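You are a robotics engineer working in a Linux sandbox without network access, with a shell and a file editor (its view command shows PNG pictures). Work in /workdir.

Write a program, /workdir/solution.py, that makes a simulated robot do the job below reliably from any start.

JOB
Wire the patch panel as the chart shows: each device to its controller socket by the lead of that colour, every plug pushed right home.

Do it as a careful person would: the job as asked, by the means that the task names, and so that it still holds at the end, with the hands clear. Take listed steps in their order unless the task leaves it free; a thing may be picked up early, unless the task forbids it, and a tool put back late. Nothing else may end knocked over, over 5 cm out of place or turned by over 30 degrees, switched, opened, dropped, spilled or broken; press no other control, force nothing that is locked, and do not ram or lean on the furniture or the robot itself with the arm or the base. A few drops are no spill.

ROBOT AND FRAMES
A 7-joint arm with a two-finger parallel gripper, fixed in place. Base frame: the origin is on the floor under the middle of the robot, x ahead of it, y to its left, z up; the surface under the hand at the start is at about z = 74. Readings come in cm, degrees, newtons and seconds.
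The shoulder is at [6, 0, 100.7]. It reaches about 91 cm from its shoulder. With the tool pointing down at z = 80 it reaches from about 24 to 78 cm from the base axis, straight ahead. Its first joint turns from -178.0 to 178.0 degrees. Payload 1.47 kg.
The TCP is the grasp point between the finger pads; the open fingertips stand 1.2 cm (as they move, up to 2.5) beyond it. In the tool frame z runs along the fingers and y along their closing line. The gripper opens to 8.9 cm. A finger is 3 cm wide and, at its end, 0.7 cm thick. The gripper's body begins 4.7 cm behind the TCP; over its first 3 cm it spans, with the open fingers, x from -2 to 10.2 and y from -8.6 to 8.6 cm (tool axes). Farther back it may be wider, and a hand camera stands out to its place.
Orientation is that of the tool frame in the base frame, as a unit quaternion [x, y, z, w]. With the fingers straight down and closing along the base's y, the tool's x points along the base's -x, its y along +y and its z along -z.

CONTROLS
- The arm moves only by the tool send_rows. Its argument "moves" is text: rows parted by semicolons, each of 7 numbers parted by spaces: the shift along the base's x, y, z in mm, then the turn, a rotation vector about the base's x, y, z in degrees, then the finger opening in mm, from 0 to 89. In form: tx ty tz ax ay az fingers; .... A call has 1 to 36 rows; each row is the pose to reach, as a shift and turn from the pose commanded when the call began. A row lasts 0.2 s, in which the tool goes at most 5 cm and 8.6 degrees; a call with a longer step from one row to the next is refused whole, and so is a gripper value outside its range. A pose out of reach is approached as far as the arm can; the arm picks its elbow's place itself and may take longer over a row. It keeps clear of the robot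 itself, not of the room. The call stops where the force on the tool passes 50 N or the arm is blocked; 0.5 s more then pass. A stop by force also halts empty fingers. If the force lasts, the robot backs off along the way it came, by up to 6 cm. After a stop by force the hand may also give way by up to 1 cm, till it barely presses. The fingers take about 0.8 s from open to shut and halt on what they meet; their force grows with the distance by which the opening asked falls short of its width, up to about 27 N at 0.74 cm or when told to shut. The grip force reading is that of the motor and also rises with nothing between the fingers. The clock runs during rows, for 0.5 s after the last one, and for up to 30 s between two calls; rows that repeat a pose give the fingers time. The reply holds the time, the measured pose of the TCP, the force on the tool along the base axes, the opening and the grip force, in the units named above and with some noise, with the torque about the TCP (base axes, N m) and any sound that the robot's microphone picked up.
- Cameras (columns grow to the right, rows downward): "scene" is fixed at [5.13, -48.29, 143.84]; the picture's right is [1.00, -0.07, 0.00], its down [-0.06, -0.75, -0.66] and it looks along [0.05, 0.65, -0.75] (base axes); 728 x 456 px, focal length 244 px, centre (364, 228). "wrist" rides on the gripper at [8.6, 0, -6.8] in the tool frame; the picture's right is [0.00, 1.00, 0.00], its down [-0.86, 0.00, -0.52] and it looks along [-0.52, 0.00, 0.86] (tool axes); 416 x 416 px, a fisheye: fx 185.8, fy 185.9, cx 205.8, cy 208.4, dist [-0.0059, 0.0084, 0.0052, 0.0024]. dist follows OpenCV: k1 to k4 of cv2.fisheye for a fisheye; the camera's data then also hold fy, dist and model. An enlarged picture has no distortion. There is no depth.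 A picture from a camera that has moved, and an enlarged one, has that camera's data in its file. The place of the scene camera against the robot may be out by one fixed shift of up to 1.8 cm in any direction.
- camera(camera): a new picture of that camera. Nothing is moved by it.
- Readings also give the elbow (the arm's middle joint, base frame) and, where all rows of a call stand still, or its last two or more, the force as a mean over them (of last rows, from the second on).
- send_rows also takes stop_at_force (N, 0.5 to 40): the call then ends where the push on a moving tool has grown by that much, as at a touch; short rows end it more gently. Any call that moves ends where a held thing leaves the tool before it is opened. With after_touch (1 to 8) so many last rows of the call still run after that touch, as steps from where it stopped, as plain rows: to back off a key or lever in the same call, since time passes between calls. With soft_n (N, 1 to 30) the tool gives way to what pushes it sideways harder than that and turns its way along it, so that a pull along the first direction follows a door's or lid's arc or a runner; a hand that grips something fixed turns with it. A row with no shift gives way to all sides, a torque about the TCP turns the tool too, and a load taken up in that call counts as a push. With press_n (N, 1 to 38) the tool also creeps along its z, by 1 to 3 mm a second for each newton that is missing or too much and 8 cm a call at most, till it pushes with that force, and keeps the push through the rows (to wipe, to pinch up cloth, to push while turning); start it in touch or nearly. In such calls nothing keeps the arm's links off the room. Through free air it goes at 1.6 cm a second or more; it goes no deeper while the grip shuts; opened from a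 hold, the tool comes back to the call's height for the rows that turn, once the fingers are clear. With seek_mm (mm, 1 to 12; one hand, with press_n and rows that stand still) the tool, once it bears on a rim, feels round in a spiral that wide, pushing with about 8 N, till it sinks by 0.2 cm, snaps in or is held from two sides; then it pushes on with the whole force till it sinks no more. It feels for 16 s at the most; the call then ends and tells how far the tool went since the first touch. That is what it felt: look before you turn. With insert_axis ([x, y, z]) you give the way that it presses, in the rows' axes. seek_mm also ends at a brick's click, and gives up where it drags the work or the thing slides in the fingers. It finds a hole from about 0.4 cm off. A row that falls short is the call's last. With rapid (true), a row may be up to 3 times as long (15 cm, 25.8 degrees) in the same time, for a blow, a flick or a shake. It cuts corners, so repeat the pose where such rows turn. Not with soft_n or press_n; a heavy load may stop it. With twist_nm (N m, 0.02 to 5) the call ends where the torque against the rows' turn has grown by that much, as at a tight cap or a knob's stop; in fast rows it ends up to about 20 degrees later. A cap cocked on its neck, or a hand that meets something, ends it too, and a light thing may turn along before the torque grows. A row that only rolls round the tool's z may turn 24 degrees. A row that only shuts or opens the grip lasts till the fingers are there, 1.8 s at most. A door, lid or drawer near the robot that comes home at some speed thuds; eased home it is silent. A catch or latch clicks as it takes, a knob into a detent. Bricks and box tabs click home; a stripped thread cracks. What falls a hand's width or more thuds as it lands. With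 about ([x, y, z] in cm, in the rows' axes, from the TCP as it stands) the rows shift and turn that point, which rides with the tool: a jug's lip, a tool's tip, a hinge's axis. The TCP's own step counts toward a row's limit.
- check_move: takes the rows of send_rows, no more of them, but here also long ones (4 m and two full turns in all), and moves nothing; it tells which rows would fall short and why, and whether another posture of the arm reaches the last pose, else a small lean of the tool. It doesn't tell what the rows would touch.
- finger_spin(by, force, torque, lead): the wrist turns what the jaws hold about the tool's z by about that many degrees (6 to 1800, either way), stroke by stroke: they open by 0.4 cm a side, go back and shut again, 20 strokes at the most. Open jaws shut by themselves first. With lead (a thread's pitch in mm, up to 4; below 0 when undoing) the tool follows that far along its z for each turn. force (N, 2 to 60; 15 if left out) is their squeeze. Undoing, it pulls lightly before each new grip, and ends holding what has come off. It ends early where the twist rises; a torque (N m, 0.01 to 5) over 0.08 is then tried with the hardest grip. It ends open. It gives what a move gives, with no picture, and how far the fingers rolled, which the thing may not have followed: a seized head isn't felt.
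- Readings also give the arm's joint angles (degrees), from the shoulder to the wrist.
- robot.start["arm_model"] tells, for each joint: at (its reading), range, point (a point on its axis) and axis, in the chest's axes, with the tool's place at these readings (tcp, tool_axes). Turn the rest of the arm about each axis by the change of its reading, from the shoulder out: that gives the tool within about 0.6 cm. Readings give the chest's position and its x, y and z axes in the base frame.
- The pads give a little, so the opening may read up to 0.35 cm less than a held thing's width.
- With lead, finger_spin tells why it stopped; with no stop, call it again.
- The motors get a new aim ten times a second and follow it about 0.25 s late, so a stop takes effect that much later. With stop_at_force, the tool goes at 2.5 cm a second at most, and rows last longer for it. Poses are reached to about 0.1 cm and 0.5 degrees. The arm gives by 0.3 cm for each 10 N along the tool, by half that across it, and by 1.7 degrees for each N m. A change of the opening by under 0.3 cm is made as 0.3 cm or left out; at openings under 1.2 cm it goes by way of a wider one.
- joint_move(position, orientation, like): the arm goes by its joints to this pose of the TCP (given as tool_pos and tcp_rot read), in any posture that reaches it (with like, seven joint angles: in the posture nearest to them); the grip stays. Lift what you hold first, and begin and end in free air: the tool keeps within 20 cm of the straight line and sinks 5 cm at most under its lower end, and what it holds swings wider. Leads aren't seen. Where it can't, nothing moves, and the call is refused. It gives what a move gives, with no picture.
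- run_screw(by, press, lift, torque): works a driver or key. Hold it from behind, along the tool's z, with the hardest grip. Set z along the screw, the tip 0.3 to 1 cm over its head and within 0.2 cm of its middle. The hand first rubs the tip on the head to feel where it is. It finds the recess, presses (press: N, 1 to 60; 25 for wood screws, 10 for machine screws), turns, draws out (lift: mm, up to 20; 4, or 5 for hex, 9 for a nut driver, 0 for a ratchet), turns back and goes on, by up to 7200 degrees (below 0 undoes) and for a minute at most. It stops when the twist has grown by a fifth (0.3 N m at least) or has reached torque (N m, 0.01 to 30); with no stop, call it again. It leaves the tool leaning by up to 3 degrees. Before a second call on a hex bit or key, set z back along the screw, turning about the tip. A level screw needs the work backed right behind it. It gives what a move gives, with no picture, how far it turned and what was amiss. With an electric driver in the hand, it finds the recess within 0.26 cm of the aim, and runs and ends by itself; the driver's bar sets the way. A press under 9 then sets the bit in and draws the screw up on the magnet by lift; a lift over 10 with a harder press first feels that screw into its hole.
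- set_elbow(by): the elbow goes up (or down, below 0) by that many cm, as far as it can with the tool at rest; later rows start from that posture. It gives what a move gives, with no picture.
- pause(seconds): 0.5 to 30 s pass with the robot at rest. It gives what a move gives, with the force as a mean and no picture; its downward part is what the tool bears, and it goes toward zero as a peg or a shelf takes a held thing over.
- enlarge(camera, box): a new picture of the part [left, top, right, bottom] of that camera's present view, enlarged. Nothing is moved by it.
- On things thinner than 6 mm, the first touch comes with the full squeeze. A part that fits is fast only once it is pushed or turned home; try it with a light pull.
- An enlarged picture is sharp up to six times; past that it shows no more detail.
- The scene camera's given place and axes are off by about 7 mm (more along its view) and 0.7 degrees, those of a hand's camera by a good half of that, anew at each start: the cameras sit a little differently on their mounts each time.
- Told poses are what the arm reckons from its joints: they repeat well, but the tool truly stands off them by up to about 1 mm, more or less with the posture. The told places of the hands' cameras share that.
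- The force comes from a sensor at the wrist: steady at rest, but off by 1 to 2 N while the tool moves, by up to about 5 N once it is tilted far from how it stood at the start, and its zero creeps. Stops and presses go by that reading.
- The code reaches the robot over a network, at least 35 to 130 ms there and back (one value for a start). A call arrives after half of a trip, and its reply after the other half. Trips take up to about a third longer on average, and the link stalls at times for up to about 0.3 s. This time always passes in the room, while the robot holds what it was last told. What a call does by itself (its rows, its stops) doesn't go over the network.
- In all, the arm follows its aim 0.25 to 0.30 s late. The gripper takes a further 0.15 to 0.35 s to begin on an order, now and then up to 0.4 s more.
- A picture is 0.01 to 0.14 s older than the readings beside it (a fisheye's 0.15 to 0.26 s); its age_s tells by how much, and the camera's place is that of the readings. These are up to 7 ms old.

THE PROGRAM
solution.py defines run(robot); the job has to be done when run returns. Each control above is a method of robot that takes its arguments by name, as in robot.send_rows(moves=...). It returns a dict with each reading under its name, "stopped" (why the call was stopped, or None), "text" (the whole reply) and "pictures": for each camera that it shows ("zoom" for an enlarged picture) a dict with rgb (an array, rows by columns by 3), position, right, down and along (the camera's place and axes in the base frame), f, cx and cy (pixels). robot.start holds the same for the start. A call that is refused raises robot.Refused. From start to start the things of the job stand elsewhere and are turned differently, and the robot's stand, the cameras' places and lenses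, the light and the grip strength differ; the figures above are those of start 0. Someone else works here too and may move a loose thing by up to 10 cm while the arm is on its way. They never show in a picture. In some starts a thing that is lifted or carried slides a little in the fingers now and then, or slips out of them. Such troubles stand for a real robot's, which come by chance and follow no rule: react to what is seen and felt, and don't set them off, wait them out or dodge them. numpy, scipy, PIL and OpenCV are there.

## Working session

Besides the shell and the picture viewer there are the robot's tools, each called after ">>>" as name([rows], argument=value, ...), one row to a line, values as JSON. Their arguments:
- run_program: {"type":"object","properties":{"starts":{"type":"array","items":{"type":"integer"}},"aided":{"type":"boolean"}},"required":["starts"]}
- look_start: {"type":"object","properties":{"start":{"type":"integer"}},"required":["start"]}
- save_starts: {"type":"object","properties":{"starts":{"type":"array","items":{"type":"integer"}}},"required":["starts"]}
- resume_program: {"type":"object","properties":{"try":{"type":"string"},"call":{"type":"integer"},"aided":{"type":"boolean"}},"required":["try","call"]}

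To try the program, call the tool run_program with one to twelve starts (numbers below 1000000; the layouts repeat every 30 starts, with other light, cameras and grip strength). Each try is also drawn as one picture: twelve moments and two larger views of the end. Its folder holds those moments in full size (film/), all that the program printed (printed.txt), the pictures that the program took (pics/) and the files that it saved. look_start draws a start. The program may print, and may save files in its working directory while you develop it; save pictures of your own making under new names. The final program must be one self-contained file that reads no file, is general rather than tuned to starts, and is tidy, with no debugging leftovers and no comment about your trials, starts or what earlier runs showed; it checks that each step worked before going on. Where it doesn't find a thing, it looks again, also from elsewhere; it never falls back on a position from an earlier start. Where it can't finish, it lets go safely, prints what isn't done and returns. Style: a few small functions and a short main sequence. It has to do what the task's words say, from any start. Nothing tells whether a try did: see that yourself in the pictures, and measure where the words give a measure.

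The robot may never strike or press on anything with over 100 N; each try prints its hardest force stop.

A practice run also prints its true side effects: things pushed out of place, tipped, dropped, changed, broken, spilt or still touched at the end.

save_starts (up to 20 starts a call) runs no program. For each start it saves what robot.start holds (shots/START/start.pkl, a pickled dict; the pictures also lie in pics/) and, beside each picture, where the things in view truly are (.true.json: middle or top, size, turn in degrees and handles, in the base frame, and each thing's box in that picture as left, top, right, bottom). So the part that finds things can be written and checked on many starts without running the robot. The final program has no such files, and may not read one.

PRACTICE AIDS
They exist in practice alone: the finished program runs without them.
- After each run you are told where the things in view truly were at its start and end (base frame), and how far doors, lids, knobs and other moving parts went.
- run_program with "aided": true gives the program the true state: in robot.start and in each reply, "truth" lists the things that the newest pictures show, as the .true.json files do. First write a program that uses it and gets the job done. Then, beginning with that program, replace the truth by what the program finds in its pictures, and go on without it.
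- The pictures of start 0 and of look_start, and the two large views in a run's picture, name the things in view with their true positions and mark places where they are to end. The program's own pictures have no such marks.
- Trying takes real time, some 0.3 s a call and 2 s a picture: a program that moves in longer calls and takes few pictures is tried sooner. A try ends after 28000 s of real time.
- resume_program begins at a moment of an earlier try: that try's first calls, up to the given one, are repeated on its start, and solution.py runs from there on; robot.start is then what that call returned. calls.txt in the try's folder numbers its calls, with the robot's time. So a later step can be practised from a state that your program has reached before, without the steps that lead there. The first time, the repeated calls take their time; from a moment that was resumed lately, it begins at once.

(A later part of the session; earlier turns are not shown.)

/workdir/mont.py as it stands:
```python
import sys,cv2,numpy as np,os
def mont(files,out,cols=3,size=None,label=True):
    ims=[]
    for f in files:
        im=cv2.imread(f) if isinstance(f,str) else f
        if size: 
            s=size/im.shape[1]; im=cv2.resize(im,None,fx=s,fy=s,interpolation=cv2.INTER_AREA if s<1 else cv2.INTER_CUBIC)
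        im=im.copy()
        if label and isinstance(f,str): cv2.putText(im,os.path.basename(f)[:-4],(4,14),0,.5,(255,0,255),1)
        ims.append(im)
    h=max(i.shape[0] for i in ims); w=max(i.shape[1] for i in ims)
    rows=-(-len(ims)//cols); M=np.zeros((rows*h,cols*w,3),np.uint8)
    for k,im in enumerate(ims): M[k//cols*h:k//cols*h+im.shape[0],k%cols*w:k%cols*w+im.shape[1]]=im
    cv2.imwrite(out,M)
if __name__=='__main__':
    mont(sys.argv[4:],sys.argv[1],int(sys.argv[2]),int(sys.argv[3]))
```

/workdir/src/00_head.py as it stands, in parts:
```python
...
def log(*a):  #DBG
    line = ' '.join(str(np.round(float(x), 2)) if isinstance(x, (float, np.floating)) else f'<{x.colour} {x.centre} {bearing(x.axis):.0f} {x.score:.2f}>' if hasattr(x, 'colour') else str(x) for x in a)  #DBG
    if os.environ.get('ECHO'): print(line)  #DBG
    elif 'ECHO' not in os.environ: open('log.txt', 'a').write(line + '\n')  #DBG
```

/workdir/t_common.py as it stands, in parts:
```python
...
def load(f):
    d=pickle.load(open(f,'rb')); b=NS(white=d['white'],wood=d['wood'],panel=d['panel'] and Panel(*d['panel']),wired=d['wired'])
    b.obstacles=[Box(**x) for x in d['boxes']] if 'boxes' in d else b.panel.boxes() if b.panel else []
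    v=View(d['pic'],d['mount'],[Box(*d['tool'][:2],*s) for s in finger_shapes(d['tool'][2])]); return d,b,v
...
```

```bash
cd /workdir; show(){ awk -v a=$2 -v b=$3 '/^   \./{t=$2; next} t>a && t<b {print int(t),$0}' runs/021_start$1/log.txt | grep -vE 'dab|touch|^[0-9]+ scene' | sed 's/ 74.65//g; s/  */ /g' | cut -c1-140; }; show 40 60 190; echo; show 40 820 940; echo; show 45 400 520; echo; show 34 930 1050
```

```text
61 pic 13 close [146, 125, 268, 247]
61 again <white [48.22 20.61] -160 0.97> -> <white [48.37 20.76] -165 0.92>
63 pic 14 close [156, 172, 255, 271]
63 again <white [48.37 20.76] -165 0.92> -> <white [48.37 20.78] -165 0.92>
63 pinch [15. 0. 0.] [0. 0. 0.02 0.01 0.01 0. 0. 0. ]
87 pic 15 close [145, 126, 266, 247]
87 again <white [ 38.99 -21. ] -112 0.00> -> <white [ 39.12 -21.07 ] -112 0.93>
87 ready <white [ 39.12 -21.07 ] -112 0.93> 0.0 -111.97
96 pic 16 close [155, 212, 253, 310]
96 again <white [ 39.12 -21.07 ] -112 0.93> -> <white [ 39.15 -21.16 ] -112 0.90>
96 ready <white [ 39.15 -21.16 ] -112 0.90> 0.02 -112.04
102 pic 17 held [165, 192, 244, 271]
102 held 1.27 <off0.63 y-0.11 p1 w0 sc0.75>
108 pic 18 near [167, 174, 242, 249]
108 pin <off0.63 y-0.09 p1 w0 sc0.76>
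131 SEAT True 0.44:3 0.54:5 0.80:3 0.87:6 0.91:8 1.02:11 1.06:13 1.48:9*
143 pic 20 wide [91, 44, 318, 272]
143 effort <white [50.52 14.58] 70 0.97> 0.0 0.0 False 17.47 0
143 effort <white [50.52 -5.81] 0 0.68> 0.0 0.0 False 11.24 0
146 pic 21 wide [91, 45, 319, 272]
146 effort <white [50.52 14.58] 70 0.97> 0.0 0.0 False 17.47 0
146 effort <white [50.52 -5.81] 0 0.68> 0.0 0.0 False 11.24 0
146 effort <white [50.72 14.8 ] 70 0.97> 0.0 0.0 False 17.76 0
146 effort <white [50.54 -4.66] 20 0.66> 0.0 0.0 False 10.71 0
151 pic 22 wide [91, 45, 318, 272]
151 effort <white [50.52 14.58] 70 0.97> 0.0 0.0 False 17.47 0
151 effort <white [50.52 -5.81] 0 0.68> 0.0 0.0 False 11.24 0
151 effort <white [50.72 14.8 ] 70 0.97> 0.0 0.0 False 17.76 0
151 effort <white [50.54 -4.66] 20 0.66> 0.0 0.0 False 10.71 0
157 pic 23 wide [91, 45, 320, 273]
157 effort <white [50.52 14.58] 70 0.97> 0.0 0.0 False 17.47 0
157 effort <white [50.52 -5.81] 0 0.68> 0.0 0.0 False 11.24 0
157 effort <white [50.72 14.8 ] 70 0.97> 0.0 0.0 False 17.76 0
157 effort <white [50.54 -4.66] 20 0.66> 0.0 0.0 False 10.71 0
157 effort <white [50.48 14.46] 70 0.96> 0.02 0.0 False 17.35 0
157 effort <white [49.19 9.53] -100 0.65> 0.0 0.0 False 12.63 0
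157 PLUG <white [49.19 9.53] -100 0.65> (1, 5)
157 ready <white [49.19 9.53] -100 0.65> 0.0 None
157 place [39. 18. ] 115.38 0.78 20
163 pic 24 close [146, 129, 264, 247]
163 again <white [49.19 9.53] -100 0.65> -> <white [50.61 14.76] 70 0.90>
163 STUCK the white lead is out of reach
171 pic 26 wide [91, 45, 318, 272]
171 effort <white [50.72 14.98] 70 0.97> 0.0 0.0 False 17.91 0
171 effort <white [50.6 -5.81] 0 0.67> 0.0 0.0 False 11.31 0
174 pic 27 wide [91, 45, 319, 272]
174 effort <white [50.72 14.98] 70 0.97> 0.0 0.0 False 17.91 0
174 effort <white [50.6 -5.81] 0 0.67> 0.0 0.0 False 11.31 0
174 effort <white [50.72 14.8 ] 70 0.97> 0.0 0.0 False 17.76 0
174 effort <white [50.46 -5. ] 10 0.65> 0.0 0.0 False 10.79 0
179 pic 28 wide [90, 45, 318, 272]
179 effort <white [50.72 14.98] 70 0.97> 0.0 0.0 False 17.91 0
179 effort <white [50.6 -5.81] 0 0.67> 0.0 0.0 False 11.31 0
179 effort <white [50.72 14.8 ] 70 0.97> 0.0 0.0 False 17.76 0
179 effort <white [50.46 -5. ] 10 0.65> 0.0 0.0 False 10.79 0
183 pic 29 wide [91, 44, 318, 272]
183 effort <white [50.72 14.98] 70 0.97> 0.0 0.0 False 17.91 0
183 effort <white [50.6 -5.81] 0 0.67> 0.0 0.0 False 11.31 0
183 effort <white [50.72 14.8 ] 70 0.97> 0.0 0.0 False 17.76 0
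183 effort <white [50.46 -5. ] 10 0.65> 0.0 0.0 False 10.79 0
183 effort <white [50.48 14.6 ] 70 0.94> 0.02 0.0 False 17.47 0
183 effort <white [48.87 9.62] -110 0.66> 0.0 0.0 False 12.5 1
183 PLUG <white [48.87 9.62] -110 0.66> (1, 5)
183 ready <white [48.87 9.62] -110 0.66> 0.0 None
183 place [39. 18. ] 115.38 1.34 20
188 pic 30 close [146, 124, 265, 243]
188 again <white [48.87 9.62] -110 0.66> -> <white [50.63 14.73] 70 0.89>
188 STUCK the white lead is out of reach

821 pic 90 wide [90, 45, 318, 272]
821 effort <red [69.37 23.67] -30 0.60> 0.0 0.11 False 37.03 0
821 effort <green [43.73 26.67] -160 0.90> 0.02 0.0 True 26.82 0
821 effort <red [60.31 35.29] 150 0.99> 0.0 0.0 False 40.28 0
821 effort <red [58.25 31.85] 150 0.98> 0.01 0.0 False 36.27 0
821 effort <green [41.93 30.21] -150 0.95> 0.0 0.0 True 30.23 0
821 effort <green [43.71 26.68] -150 0.95> 0.0 0.0 True 26.83 0
821 effort <black [ 54.32 -44.53 ] -170 0.79> 0.0 0.0 False 46.51 0
821 effort <black [ 53.75 -40.58 ] -170 0.74> 0.0 0.0 False 42.57 0
821 PLUG <red [58.25 31.85] 150 0.98> (0, 1)
821 place [38.99 -9. ] -112 1.13 20
827 pic 91 close [143, 126, 265, 248]
827 again <red [58.25 31.85] 150 0.98> -> <red [58.2 32.06] 146 0.96>
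829 pic 92 close [156, 172, 255, 271]
829 again <red [58.2 32.06] 146 0.96> -> <red [58.23 32.02] 146 0.96>
829 pinch [-34. 0. 0.] [0. 0.01 0.02 0.05 0. 0.05 0. 0. ]
854 pic 93 close [144, 125, 266, 247]
854 again <red [38.99 -9. ] -112 0.00> -> <red [38.94 -9.13] -101 0.96>
854 ready <red [38.94 -9.13] -101 0.96> 0.0 -101.49
862 pic 94 close [155, 211, 254, 309]
862 again <red [38.94 -9.13] -101 0.96> -> <red [38.91 -9.27] -102 0.98>
862 ready <red [38.91 -9.27] -102 0.98> 0.0 -101.66
869 pic 95 held [164, 191, 243, 270]
869 held 1.27 <off0.81 y-0.14 p5 w1 sc0.71>
874 pic 96 near [166, 174, 240, 249]
874 pin <off0.76 y-0.08 p5 w-1 sc0.76>
899 SEAT True 0.42:3 0.50:5 0.79:3 0.87:6 0.92:9 0.96:10 1.02:13 1.45:8*
911 pic 98 wide [91, 45, 319, 272]
914 pic 99 wide [91, 45, 318, 272]
920 pic 100 wide [93, 45, 320, 272]
925 pic 101 wide [91, 45, 318, 272]
937 UNPLUG (0, 1) [-0.08 -0.06 0.04] 1.27

405 pic 44 wide [93, 44, 321, 272]
409 pic 45 wide [92, 45, 320, 272]
409 effort <yellow [ 54.75 -14.85 ] 170 0.97> 0.01 0.0 False 27.38 0
409 effort <yellow [ 53.82 -18.67 ] 160 0.97> 0.02 0.0 False 29.67 0
409 effort <red [50.06 41.13] -170 0.99> 0.14 0.0 False 38.92 0
409 effort <red [50.28 36.98] -170 0.97> 0.01 0.0 False 35.18 0
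409 effort <green [41.25 47.06] 160 1.00> 0.09 0.0 False 42.5 0
409 effort <green [40.66 44.66] 150 0.98> 0.08 0.0 False 40.05 0
409 effort <black [ 63.47 -39.34 ] 170 0.91> 0.0 0.0 True 52.18 0
409 effort <black [ 63.84 -35.18 ] 170 0.90> 0.0 0.0 True 48.92 0
409 effort <yellow [ 53.73 -18.73 ] 160 0.99> 0.01 0.0 False 29.66 0
409 effort <yellow [ 54.78 -14.77 ] 160 0.97> 0.04 0.0 False 27.33 0
409 effort <yellow [ 71.82 -20.16 ] -30 0.64> 0.0 0.0 False 43.88 0
409 effort <yellow [ 67.66 -18.36 ] -10 0.58> 0.0 0.0 False 39.44 0
409 effort <yellow [ 59.32 -16.13 ] -20 0.58> 0.0 0.0 False 31.54 0
409 PLUG <yellow [ 53.73 -18.73 ] 160 0.99> (0, 0)
409 place [33.93 31.91] 112 1.48 20
415 pic 46 close [144, 126, 266, 248]
415 again <yellow [ 53.73 -18.73 ] 160 0.99> -> <yellow [ 53.74 -18.75 ] 165 0.96>
416 pic 47 close [155, 173, 254, 272]
416 again <yellow [ 53.74 -18.75 ] 165 0.96> -> <yellow [ 53.68 -18.79 ] 165 0.98>
416 pinch [-15. 0. 0.] [0. 0. 0. 0. 0. 0. 0. 0.]
440 pic 48 close [144, 125, 266, 246]
440 again <yellow [33.93 31.91] 112 0.00> -> <yellow [34.21 32. ] 114 0.98>
440 ready <yellow [34.21 32. ] 114 0.98> 0.0 113.66
449 pic 49 close [156, 211, 254, 309]
449 again <yellow [34.21 32. ] 114 0.98> -> <yellow [34.31 32.04] 114 0.96>
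449 ready <yellow [34.31 32.04] 114 0.96> 0.02 113.71
455 pic 50 held [165, 190, 245, 270]
455 held 1.27 <off0.70 y0.13 p1 w-0 sc0.86>
461 pic 51 near [169, 173, 245, 249]
461 pin <off0.62 y0.12 p1 w-0 sc0.76>
484 SEAT True 0.36:3 0.46:5 0.71:3 0.76:5 0.86:8 0.92:11 0.97:12 1.40:10*
496 pic 53 wide [91, 45, 319, 272]
496 effort <yellow [45.16 -3.81] -60 1.00> 0.01 0.0 False 12.78 0
496 effort <yellow [46.38 16.18] -170 0.59> 0.0 0.0 False 15.45 0
498 pic 54 wide [91, 45, 319, 272]
498 effort <yellow [45.16 -3.81] -60 1.00> 0.01 0.0 False 12.78 0
498 effort <yellow [46.38 16.18] -170 0.59> 0.0 0.0 False 15.45 0
498 effort <yellow [45.15 -3.84] -60 1.00> 0.0 0.0 False 12.8 0
498 effort <yellow [46.46 16.35] 180 0.62> 0.0 0.0 False 15.62 0
504 pic 55 wide [91, 45, 319, 272]
504 effort <yellow [45.16 -3.81] -60 1.00> 0.01 0.0 False 12.78 0
504 effort <yellow [46.38 16.18] -170 0.59> 0.0 0.0 False 15.45 0
504 effort <yellow [45.15 -3.84] -60 1.00> 0.0 0.0 False 12.8 0
504 effort <yellow [46.46 16.35] 180 0.62> 0.0 0.0 False 15.62 0
508 pic 56 wide [92, 44, 319, 272]
508 effort <yellow [45.16 -3.81] -60 1.00> 0.01 0.0 False 12.78 0
508 effort <yellow [46.38 16.18] -170 0.59> 0.0 0.0 False 15.45 0
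508 effort <yellow [45.15 -3.84] -60 1.00> 0.0 0.0 False 12.8 0
508 effort <yellow [46.46 16.35] 180 0.62> 0.0 0.0 False 15.62 0
519 UNPLUG (0, 0) [ 0.02 -0.03 -0.01] 1.27

933 pic 85 close [144, 126, 266, 248]
933 again <blue [ 45.68 -22.25 ] 150 1.00> -> <blue [ 45.85 -22.25 ] 147 0.98>
934 pic 86 close [157, 173, 256, 272]
934 again <blue [ 45.85 -22.25 ] 147 0.98> -> <blue [ 45.86 -22.27 ] 146 0.98>
934 pinch [-34. 0. 0.] [0. 0. 0. 0. 0. 0. 0. 0.]
957 pic 87 close [144, 127, 265, 248]
957 again <blue [38.86 21.94] 112 0.00> -> <blue [38.87 21.91] 112 0.96>
957 ready <blue [38.87 21.91] 112 0.96> 0.0 111.61
966 pic 88 close [156, 211, 254, 309]
966 again <blue [38.87 21.91] 112 0.96> -> <blue [38.89 21.9 ] 112 0.97>
966 ready <blue [38.89 21.9 ] 112 0.97> 0.0 111.66
972 pic 89 held [166, 191, 245, 270]
972 held 1.28 <off0.82 y0.03 p4 w-1 sc0.83>
978 pic 90 near [168, 175, 243, 249]
978 pin <off0.78 y0.01 p4 w-1 sc0.72>
1004 SEAT True 0.39:3 0.67:2 0.72:4 0.78:6 0.84:8 0.88:11 0.89:14 0.91:17 1.63:9*r
1017 pic 92 wide [91, 45, 319, 272]
1017 effort <blue [50.57 -2.03] -60 1.00> 0.01 0.0 False 15.46 0
1017 effort <blue [45.41 19.87] 140 0.67> 0.01 0.0 False 10.95 0
1017 effort <blue [51.05 15.7 ] -30 0.66> 0.0 0.0 False 11.76 0
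1017 PLUG <blue [45.41 19.87] 140 0.67> (1, 4)
1017 ready <blue [45.41 19.87] 140 0.67> 0.0 None
1017 place [35.84 27.93] 125.0 1.29 20
1022 pic 93 close [144, 127, 265, 248]
1022 again <blue [45.41 19.87] 140 0.67> -> None
1022 STUCK the blue lead is not where it was
1029 pic 95 wide [91, 44, 319, 272]
1029 effort <blue [50.57 -2.03] -60 1.00> 0.01 0.0 False 15.46 0
1029 effort <blue [45.55 19.87] 140 0.67> 0.0 0.0 False 11.01 1
1029 effort <blue [51.05 15.84] -30 0.67> 0.0 0.0 False 11.83 0
1032 pic 96 wide [91, 45, 319, 273]
1032 effort <blue [50.57 -2.03] -60 1.00> 0.01 0.0 False 15.46 0
1032 effort <blue [45.55 19.87] 140 0.67> 0.0 0.0 False 11.01 1
1032 effort <blue [51.05 15.84] -30 0.67> 0.0 0.0 False 11.83 0
1032 effort <blue [50.7 -2.19] -60 1.00> 0.02 0.0 False 15.66 0
1032 effort <blue [51.05 10.09] -40 0.67> 0.0 0.0 False 10.25 0
1036 pic 97 wide [91, 45, 318, 272]
1036 effort <blue [50.57 -2.03] -60 1.00> 0.01 0.0 False 15.46 0
1036 effort <blue [45.55 19.87] 140 0.67> 0.0 0.0 False 11.01 1
1036 effort <blue [51.05 15.84] -30 0.67> 0.0 0.0 False 11.83 0
1036 effort <blue [50.7 -2.19] -60 1.00> 0.02 0.0 False 15.66 0
1036 effort <blue [51.05 10.09] -40 0.67> 0.0 0.0 False 10.25 0
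1040 pic 98 wide [91, 45, 319, 272]
1040 effort <blue [50.57 -2.03] -60 1.00> 0.01 0.0 False 15.46 0
1040 effort <blue [45.55 19.87] 140 0.67> 0.0 0.0 False 11.01 1
1040 effort <blue [51.05 15.84] -30 0.67> 0.0 0.0 False 11.83 0
1040 effort <blue [50.7 -2.19] -60 1.00> 0.02 0.0 False 15.66 0
1040 effort <blue [51.05 10.09] -40 0.67> 0.0 0.0 False 10.25 0
1040 PLUG <blue [45.55 19.87] 140 0.67> (1, 4)
1040 ready <blue [45.55 19.87] 140 0.67> 0.0 None
1040 place [35.85 24.93] 125.0 1.78 20
1046 pic 99 close [145, 126, 266, 248]
1046 again <blue [45.55 19.87] 140 0.67> -> None
1046 STUCK the blue lead is not where it was
```

```bash
cd /workdir; cat > t_seat.py <<'E'
import sys,glob,re,collections
C=collections.defaultdict(lambda:[0,0,0,0,[]]); O=collections.defaultdict(lambda:[0,0,0,0])
for r in sorted(sum((glob.glob('runs/'+a+'*') for a in sys.argv[2:]),[])):
    pin='';pic=0;n=0;dabs=0
    for l in open(r+'/log.txt'):
        if l.startswith('  pic'): pic=l.split()[1]
        if l.startswith('PLUG'): k=l.split()[1][1:]+l[l.rindex('('):].strip()
        if l.startswith('pin '): pin=l[4:].strip(); dabs=0
        if l.startswith('dab'): dabs+=1; C[k][2]+=1; O[n][2]+=1
        if l.startswith('wipe'): C[k][3]+=1; O[n][3]+=1
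        if l.startswith('UNPLUG'): n-=1
        if l.startswith('SEAT'):
            ok=l.startswith('SEAT True'); C[k][0 if ok else 1]+=1; O[n][0 if ok else 1]+=1
            if ok: C[k][4].append(n); n+=1
            t=l.split()[2:]
            if sys.argv[1]=='all' or (sys.argv[1]=='bad' and not ok) or sys.argv[1] in k: print(r[14:],pic,k,pin,dabs,' '.join(t[-7:]))
for k in sorted(C): print(k,C[k][:4],round(sum(C[k][4])/max(1,len(C[k][4])),1))
print(dict(O))
E
python t_seat.py bad 021 | cut -c1-140
```

```text
34 48 white(0, 4) <off0.62 y-0.01 p3 w-0 sc0.69> 4 0.73:11 0.73:14 0.75:15 0.96:14r 0.99:18 1.21:16r 1.24:19r
37 59 green(1, 3) <off0.56 y0.05 p1 w-0 sc0.79> 7 0.91:10 0.95:12 0.97:14 1.23:13 1.23:16 1.38:16r 1.48:16*r
37 61 green(1, 3) <off0.38 y-0.01 p1 w-1 sc0.82> 2 0.85:9 0.88:10 0.93:13 1.03:15 1.24:14r 1.28:17 1.47:16*r
37 78 red(1, 0) <off0.55 y0.00 p-0 w-0 sc0.71> 1 0.86:7 0.91:9 0.96:11 0.99:13 1.17:12 1.20:15 1.35:15*r
37 134 white(0, 4) <off0.76 y0.05 p2 w0 sc0.74> 1 0.73:8 0.74:12 0.75:14 0.76:18 0.97:18r 1.11:18r 1.24:19r
37 136 white(0, 4) <off0.33 y0.03 p2 w0 sc0.71> 2 0.71:4 0.70:7 0.71:10 0.71:14 0.76:17 0.88:16r 0.99:19r
40 138 black(0, 2) <off0.93 y-0.43 p2 w7 sc0.67> 1 0.74:10 0.78:13 0.83:14 0.91:17 1.22:14r 1.26:17 1.30:18r
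40 144 black(0, 2) <off0.88 y-0.06 p2 w3 sc0.86> 11 0.49:8 0.52:10 0.57:13 0.66:16 0.73:16r 0.87:18r 0.96:19r
40 144 black(0, 2) <off0.88 y-0.06 p2 w3 sc0.86> 11 0.96:7 0.95:14 0.97:17 1.17:14r 1.23:18 1.55:17r 1.57:19r
40 152 black(0, 2) <off0.71 y-0.06 p1 w0 sc0.71> 1 0.95:8 0.98:13 1.01:14 1.05:18 1.26:16r 1.40:17r 1.58:19r
44 53 blue(1, 4) <off0.66 y-0.00 p1 w-0 sc0.94> 1 0.81:8 0.90:10 0.94:12 0.98:15 1.15:16r 1.20:16r 1.23:20r
44 65 red(0, 1) <off0.59 y0.04 p1 w-1 sc0.86> 3 0.66:5 0.73:7 0.78:9 0.84:12 0.89:14 1.04:14 1.19:16*
44 65 red(0, 1) <off0.59 y0.04 p1 w-1 sc0.86> 3 1.24:4 1.24:8 1.30:10 1.37:13 1.38:17 1.42:18r
44 84 black(0, 2) <off0.42 y0.00 p-11 w2 sc0.83> 11 0.68:6 0.91:5 0.93:8 0.92:12 0.93:15 0.99:16r 1.10:18r
44 86 black(0, 2) <off0.27 y0.03 p-11 w0 sc0.84> 2 0.47:4 0.56:7 0.59:9 0.86:10 0.86:13 0.86:16 0.87:20r
44 91 black(1, 1) <off0.79 y0.14 p1 w-1 sc0.97> 1 0.75:5 0.84:7 0.90:10 0.96:13 0.99:15 1.18:14r 1.19:18
44 93 black(1, 1) <off0.74 y0.05 p1 w-1 sc0.99> 1 0.77:6 0.82:9 0.89:11 0.93:13 1.13:14 1.15:17 1.17:21r
44 95 black(1, 1) <off0.68 y0.03 p1 w0 sc0.99> 3 0.74:7 0.78:8 0.85:11 0.91:14 1.10:14 1.12:17 1.13:21r
44 97 black(1, 1) <off0.63 y-0.00 p1 w2 sc0.97> 5 0.72:5 0.78:8 0.82:9 0.89:12 1.08:12 1.09:15 1.11:18r
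44 121 white(1, 5) <off0.73 y-0.39 p1 w6 sc0.85> 1 0.61:2 0.64:5 0.67:8 0.71:12 0.71:14 0.73:17 0.77:20r
45 63 yellow(0, 0) <off0.55 y-0.23 p0 w4 sc0.81> 1 0.76:3 0.76:8 0.84:11 0.87:13 0.94:17 1.18:16r 1.27:18r
46 38 yellow(1, 2) <off0.68 y0.02 p1 w1 sc0.98> 1 0.75:4 0.78:5 0.86:8 0.90:11 0.93:13 0.95:16 1.02:19r
46 98 green(1, 3) <off0.63 y-0.25 p1 w3 sc0.54> 7 0.95:10 0.98:11 1.01:14 1.19:14 1.21:16 1.33:18r 1.43:19*r
46 115 red(1, 0) <off0.77 y0.22 p1 w-4 sc0.80> 2 0.76:3 0.80:5 0.87:8 0.91:10 0.93:14 0.94:17 1.01:18r
47 55 black(0, 2) <off0.23 y0.04 p-16 w-0 sc0.88> 13 0.53:5 0.56:10 0.71:10 0.71:15 0.88:17r 0.99:19r
47 60 black(1, 1) <off0.77 y0.37 p1 w-5 sc0.97> 1 0.76:3 0.86:6 0.91:8 0.98:11 1.00:15 1.00:17r 1.01:20r
50 71 black(1, 1) <off0.73 y0.42 p1 w-5 sc0.89> 1 0.66:6 0.68:9 0.68:12 0.70:14 0.71:17 0.73:17r 0.75:20r
52 48 black(0, 2) <off0.72 y-0.00 p1 w1 sc0.61> 1 0.89:6 0.95:9 1.00:11 1.04:15 1.28:13r 1.28:17 1.44:19r
52 50 black(0, 2) <off0.43 y0.02 p1 w1 sc0.80> 1 0.89:8 0.95:11 1.10:10 1.17:13 1.18:17 1.39:17r 1.44:20r
52 52 black(0, 2) <off0.44 y0.03 p1 w1 sc0.62> 1 1.05:7 1.11:9 1.15:11 1.23:14 1.41:14 1.45:17 1.60:18*r
52 54 black(0, 2) <off0.16 y0.10 p1 w1 sc0.93> 1 0.73:4 0.80:7 0.84:8 0.93:12 1.06:12 1.06:16 1.13:19r
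52 62 black(0, 2) <off0.66 y-0.20 p1 w2 sc0.77> 1 0.66:4 0.71:7 0.74:8 0.79:13 0.82:16 0.87:18r 0.97:19r
52 62 black(0, 2) <off0.66 y-0.20 p1 w2 sc0.77> 1 0.97:4 1.00:8 1.08:10 1.12:13 1.12:17 1.26:16r 1.34:18r
52 64 black(0, 2) <off0.37 y0.07 p0 w-1 sc0.73> 6 0.75:3 0.81:8 0.82:9 0.89:13 0.92:14 0.96:18 1.06:20r
52 64 black(0, 2) <off0.37 y0.07 p0 w-1 sc0.73> 6 0.91:4 0.93:8 0.97:11 0.99:14 1.05:16 1.14:19r
52 66 black(0, 2) <off0.48 y0.06 p0 w0 sc0.94> 1 0.75:5 0.79:6 0.89:10 0.93:13 0.97:14 1.14:15 1.22:18r
52 68 black(0, 2) <off0.39 y0.03 p0 w0 sc0.63> 3 0.78:4 0.82:7 0.88:10 0.91:12 0.96:16 1.07:16r 1.19:18r
52 79 black(0, 2) <off0.74 y0.01 p1 w-0 sc0.88> 1 0.69:5 0.74:8 0.75:10 0.80:13 0.85:15 0.94:18r 1.00:19r
52 79 black(0, 2) <off0.74 y0.01 p1 w-0 sc0.88> 1 0.88:4 0.88:8 0.89:12 0.93:14 0.97:19
52 81 black(0, 2) <off0.74 y0.01 p0 w0 sc0.69> 1 0.87:10 0.90:13 0.94:16 1.08:17r 1.24:17r 1.34:17r 1.50:20r
53 58 yellow(1, 2) <off0.70 y-0.01 p1 w-1 sc0.96> 1 0.71:3 0.77:6 0.82:8 0.86:10 0.90:14 0.92:15 1.00:19r
53 106 black(1, 1) <off0.93 y0.47 p5 w-8 sc0.74> 1 0.68:9 0.69:13 0.70:14 0.71:18 0.94:18r 1.10:17r 1.20:19r
53 108 black(1, 1) <off0.67 y0.20 p5 w-8 sc0.71> 1 0.53:4 0.58:7 0.65:10 0.69:13 0.74:14 0.82:17 0.91:21r
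53 108 black(1, 1) <off0.67 y0.20 p5 w-8 sc0.71> 1 1.01:8 1.08:9 1.16:12 1.24:15 1.48:13r 1.52:15 1.72:15*r
53 110 black(1, 1) <off0.56 y0.10 p0 w0 sc0.81> 1 0.98:9 1.08:12 1.11:14 1.30:15 1.39:16r 1.44:18r 1.54:22r
53 112 black(1, 1) <off0.24 y0.04 p0 w0 sc0.99> 1 0.83:6 0.90:9 0.97:12 1.02:15 1.20:15r 1.23:16r 1.25:20r
53 138 black(1, 1) <off0.64 y0.11 p1 w-2 sc0.92> 1 0.70:12 0.73:15 0.98:14r 0.98:17 1.45:13r 1.45:15 1.50:19r
53 140 black(1, 1) <off0.32 y0.03 p1 w1 sc0.95> 1 0.80:8 0.85:10 0.93:13 1.09:12 1.13:15 1.21:17r 1.28:20r
54 53 green(1, 3) <off0.58 y-0.03 p0 w0 sc0.89> 7 0.87:8 0.93:11 0.97:13 1.18:12 1.19:15 1.21:18r 1.25:19r
54 55 green(1, 3) <off0.54 y-0.04 p0 w0 sc0.89> 1 0.90:8 0.95:10 1.03:13 1.22:12 1.24:15 1.26:15r 1.28:19r
54 57 green(1, 3) <off0.53 y-0.08 p0 w0 sc0.92> 1 0.92:7 0.96:9 1.04:11 1.08:13 1.25:13 1.26:16 1.30:19r
54 59 green(1, 3) <off0.46 y-0.08 p0 w0 sc0.90> 2 0.88:6 0.93:8 1.00:10 1.05:12 1.20:12 1.22:15 1.24:19r
54 66 green(1, 3) <off0.73 y-0.10 p1 w1 sc0.91> 1 0.76:5 0.84:8 0.89:10 0.97:13 1.17:12 1.18:14 1.20:18
54 78 white(0, 4) <off0.31 y0.09 p-12 w0 sc0.89> 13 0.52:4 0.51:6 0.53:9 0.57:13 0.61:16 0.71:18r
54 80 white(0, 4) <off0.21 y0.00 p-12 w2 sc0.81> 2 0.48:6 0.52:8 0.72:8 0.73:12 0.74:16 0.82:17r 0.92:19r
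54 110 black(0, 2) <off1.21 y-0.19 p19 w2 sc0.68> 13 0.10:3 0.13:7 0.15:9
54 112 black(0, 2) <off1.18 y-0.17 p19 w1 sc0.75> 11 0.10:4 0.12:8 0.15:10
54 114 black(0, 2) <off1.12 y0.13 p19 w-8 sc0.43> 4 0.14:2 0.14:5 0.19:8 0.28:10
54 124 black(0, 2) <off0.66 y-0.20 p1 w2 sc0.64> 1 0.66:1 0.73:3 0.79:6 0.88:9 0.94:12 0.97:16 1.04:18r
54 126 black(0, 2) <off0.67 y-0.21 p1 w6 sc0.76> 1 0.43:4 0.67:3 0.73:6 0.74:11 0.74:15 0.76:19r
black(0, 2) [13, 25, 166, 18] 8.2
black(1, 1) [12, 13, 81, 11] 9.0
blue(0, 3) [13, 0, 25, 0] 3.8
blue(1, 4) [12, 1, 30, 1] 4.5
green(0, 5) [12, 0, 27, 0] 5.5
green(1, 3) [12, 8, 56, 7] 6.5
red(0, 1) [13, 2, 22, 1] 6.8
red(1, 0) [12, 2, 23, 1] 7.8
white(0, 4) [13, 5, 39, 3] 4.6
white(1, 5) [12, 1, 31, 1] 6.0
yellow(0, 0) [13, 1, 20, 1] 1.4
yellow(1, 2) [12, 2, 19, 0] 2.2
{0: [13, 0, 22, 0], 1: [12, 0, 34, 1], 2: [12, 0, 25, 0], 3: [12, 1, 26, 0], 4: [13, 16, 65, 11], 5: [12, 10, 47, 7], 6: [13, 4, 32, 2], 7: 
```

```bash
cd /workdir; cat > show2.py <<'E'
import sys,glob,pickle,os,cv2,numpy as np
from mont import mont
# show2.py cols size RUN:n,n RUN:n ...
ims=[]
for a in sys.argv[3:]:
    r,ns=a.split(':')
    for n in ns.split(','):
        f=glob.glob(f'runs/{r}/v{int(n):03d}_*.pkl')[0]
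        im=pickle.load(open(f,'rb'))['pic']['rgb'][...,::-1].copy(); cv2.putText(im,f"{r.split('start')[1]}/{n} {os.path.basename(f)[5:-4]}",(4,24),0,.9,(255,0,255),2); ims.append(im)
mont(ims,'v/m.jpg',int(sys.argv[1]),int(sys.argv[2]))
E
python show2.py 4 380 021_start44:91,92,95,98 021_start54:53,54,58,66 021_start52:48,49,53,55 021_start52:62,65,69,79
```

```text
(no output)
```

View /workdir/v/m.jpg

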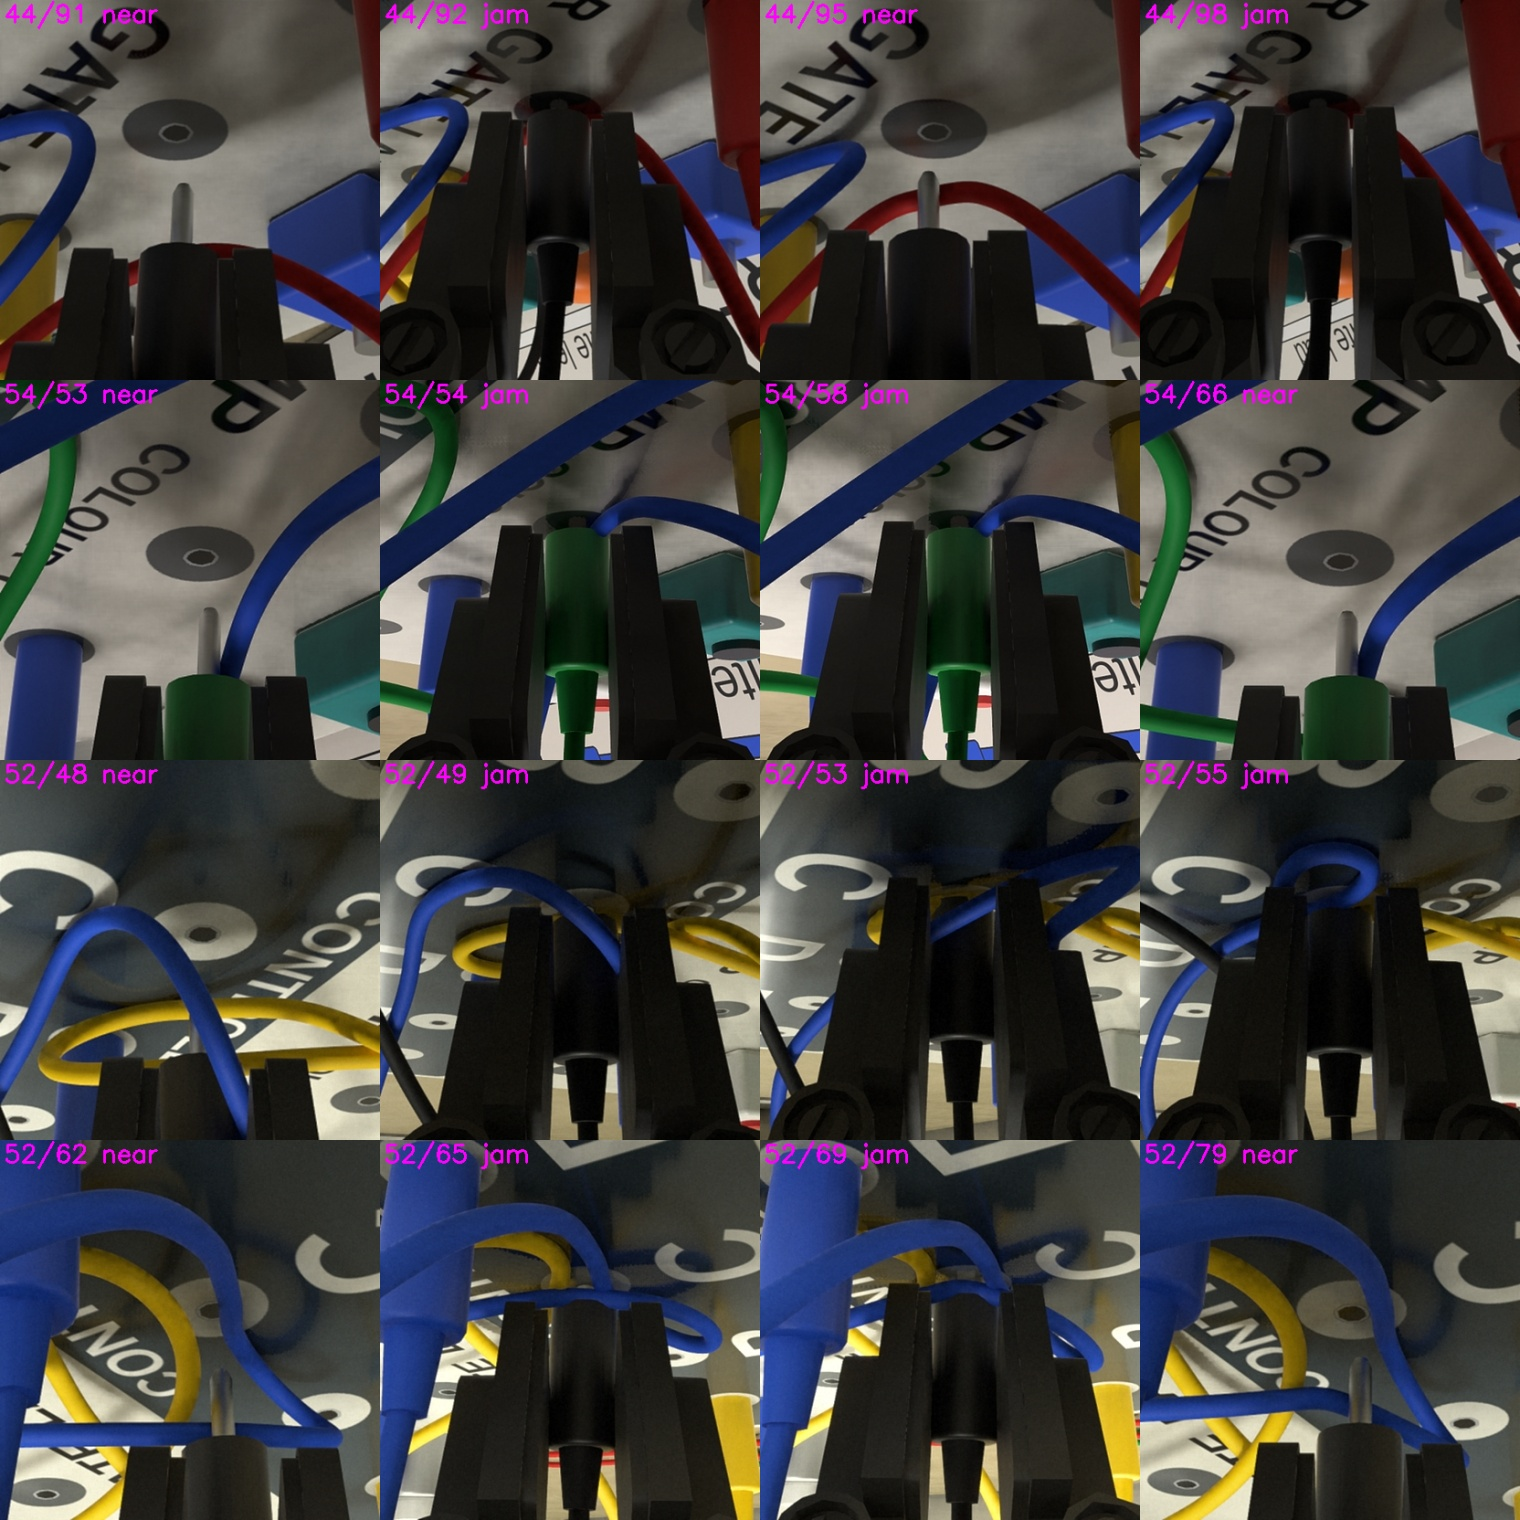

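```bash
cd /workdir; for s in 34 37 40 42 44 45 46 47 50 52 53 54; do awk -v s=$s '/^  pic/{p=$2} /^PLUG/{c=$2} /^held/{printf "%s/%s %s %s %s %s %s %s %s\n",s,p,c,$2,$3,$4,$5,$6,$7}' runs/021_start$s/log.txt; done > v/held.txt; awk '{p=substr($6,2)+0; if (p>6||p<-4) print}' v/held.txt; wc -l v/held.txt; grep black v/held.txt | awk '{printf "%s %s; ", $6,$8}'
```

```text
34/64 <white 1.32 <off0.81 y0.03 p8 w-1 sc0.79>
37/91 <black 1.27 <off0.80 y0.08 p7 w-1 sc0.76>
44/81 <black 1.27 <off0.26 y0.12 p-15 w-0 sc0.91>
44/83 <black 1.27 <off0.46 y0.03 p-11 w0 sc0.90>
45/72 <yellow 1.31 <off1.11 y-0.03 p19 w1 sc0.75>
46/70 <black 1.32 <off1.12 y0.16 p13 w1 sc0.68>
47/50 <black 1.27 <off0.34 y0.13 p-16 w-0 sc0.89>
47/52 <black 1.27 <off0.40 y0.02 p-16 w0 sc0.91>
50/65 <black 1.29 <off0.38 y0.11 p-13 w0 sc0.90>
52/90 <black 1.28 <off0.81 y-0.02 p8 w1 sc0.85>
54/77 <white 1.28 <off0.37 y0.05 p-12 w0 sc0.93>
54/84 <white 1.31 <off1.08 y-0.32 p10 w3 sc0.82>
54/109 <black 1.31 <off1.31 y-0.25 p19 w2 sc0.63>
162 v/held.txt
p4 sc0.82>; p1 sc0.83>; p7 sc0.76>; p2 sc0.80>; p2 sc0.77>; p1 sc0.75>; p3 sc0.72>; p1 sc0.84>; p1 sc0.79>; p-15 sc0.91>; p-11 sc0.90>; p1 sc0.84>; p1 sc0.89>; p6 sc0.85>; p0 sc0.81>; p1 sc0.86>; p13 sc0.68>; p0 sc0.79>; p-16 sc0.89>; p-16 sc0.91>; p1 sc0.85>; p-13 sc0.90>; p1 sc0.81>; p1 sc0.84>; p1 sc0.82>; p1 sc0.86>; p8 sc0.85>; p-0 sc0.85>; p5 sc0.86>; p1 sc0.86>; p1 sc0.83>; p19 sc0.63>; p1 sc0.84>; p1 sc0.84>; 
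```

```bash
cd /workdir; python show2.py 4 380 021_start44:80,81,83,84 021_start47:51,52,53,55 021_start54:76,77,78,79 021_start54:108,109,110,111; python - <<'E'
import pickle,glob
for r,ns in (('021_start54',(76,77,78,84)),('021_start45',(71,72,73)),('021_start34',(64,65))):
  for n in ns:
    d=pickle.load(open(glob.glob(f'runs/{r}/v{n:03d}_*')[0],'rb'))
    t=min((t for t in d['truth'] if t['name']=='plug'),key=lambda t:sum((a-b)**2 for a,b in zip(t['centre'],d['centre']))); print(r,n,d['tag'],d['tool'][0].round(2),t)
E
```

```text
021_start54 76 close [ 35.85 -19.14  79.97] {'name': 'plug', 'centre': [34.9, -21.2, 74.9], 'size': [1.3, 1.3, 5.0], 'yaw': 152.0, 'tilt': 101, 'foot_top_z': [73.7, 76.2]}
021_start54 77 held [ 36.   -19.21  76.55] {'name': 'plug', 'centre': [34.8, -21.2, 74.9], 'size': [1.3, 1.3, 5.0], 'yaw': 152.0, 'tilt': 101, 'foot_top_z': [73.7, 76.2]}
021_start54 78 near [50.59 -9.49 83.15] {'name': 'plug', 'centre': [51.5, -7.6, 81.1], 'size': [1.3, 1.3, 5.0], 'yaw': 138.0, 'tilt': 1, 'foot_top_z': [78.6, 83.6]}
021_start54 84 held [39.19 12.56 76.6 ] {'name': 'plug', 'centre': [38.7, 14.9, 74.8], 'size': [1.3, 1.3, 5.0], 'yaw': -164.0, 'tilt': 80, 'foot_top_z': [73.6, 76.0]}
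021_start45 71 close [35.82 39.58 80.02] {'name': 'plug', 'centre': [33.8, 40.9, 75.0], 'size': [1.3, 1.3, 5.0], 'yaw': -134.0, 'tilt': 69, 'foot_top_z': [73.4, 76.6]}
021_start45 72 held [35.77 39.47 76.62] {'name': 'plug', 'centre': [33.9, 40.9, 75.0], 'size': [1.3, 1.3, 5.0], 'yaw': -133.0, 'tilt': 71, 'foot_top_z': [73.4, 76.6]}
021_start45 73 near [58.33  6.61 83.63] {'name': 'plug', 'centre': [58.9, 7.3, 80.9], 'size': [1.3, 1.3, 5.0], 'yaw': -59.0, 'tilt': 1, 'foot_top_z': [78.3, 83.4]}
021_start34 64 held [ 41.8  -18.44  76.57] {'name': 'plug', 'centre': [39.8, -19.7, 74.8], 'size': [1.3, 1.3, 5.0], 'yaw': -55.0, 'tilt': 84, 'foot_top_z': [73.6, 75.9]}
021_start34 65 near [62.88 -3.12 83.4 ] {'name': 'plug', 'centre': [63.8, -2.0, 80.9], 'size': [1.3, 1.3, 5.0], 'yaw': -5.0, 'tilt': 2, 'foot_top_z': [78.4, 83.4]}
```

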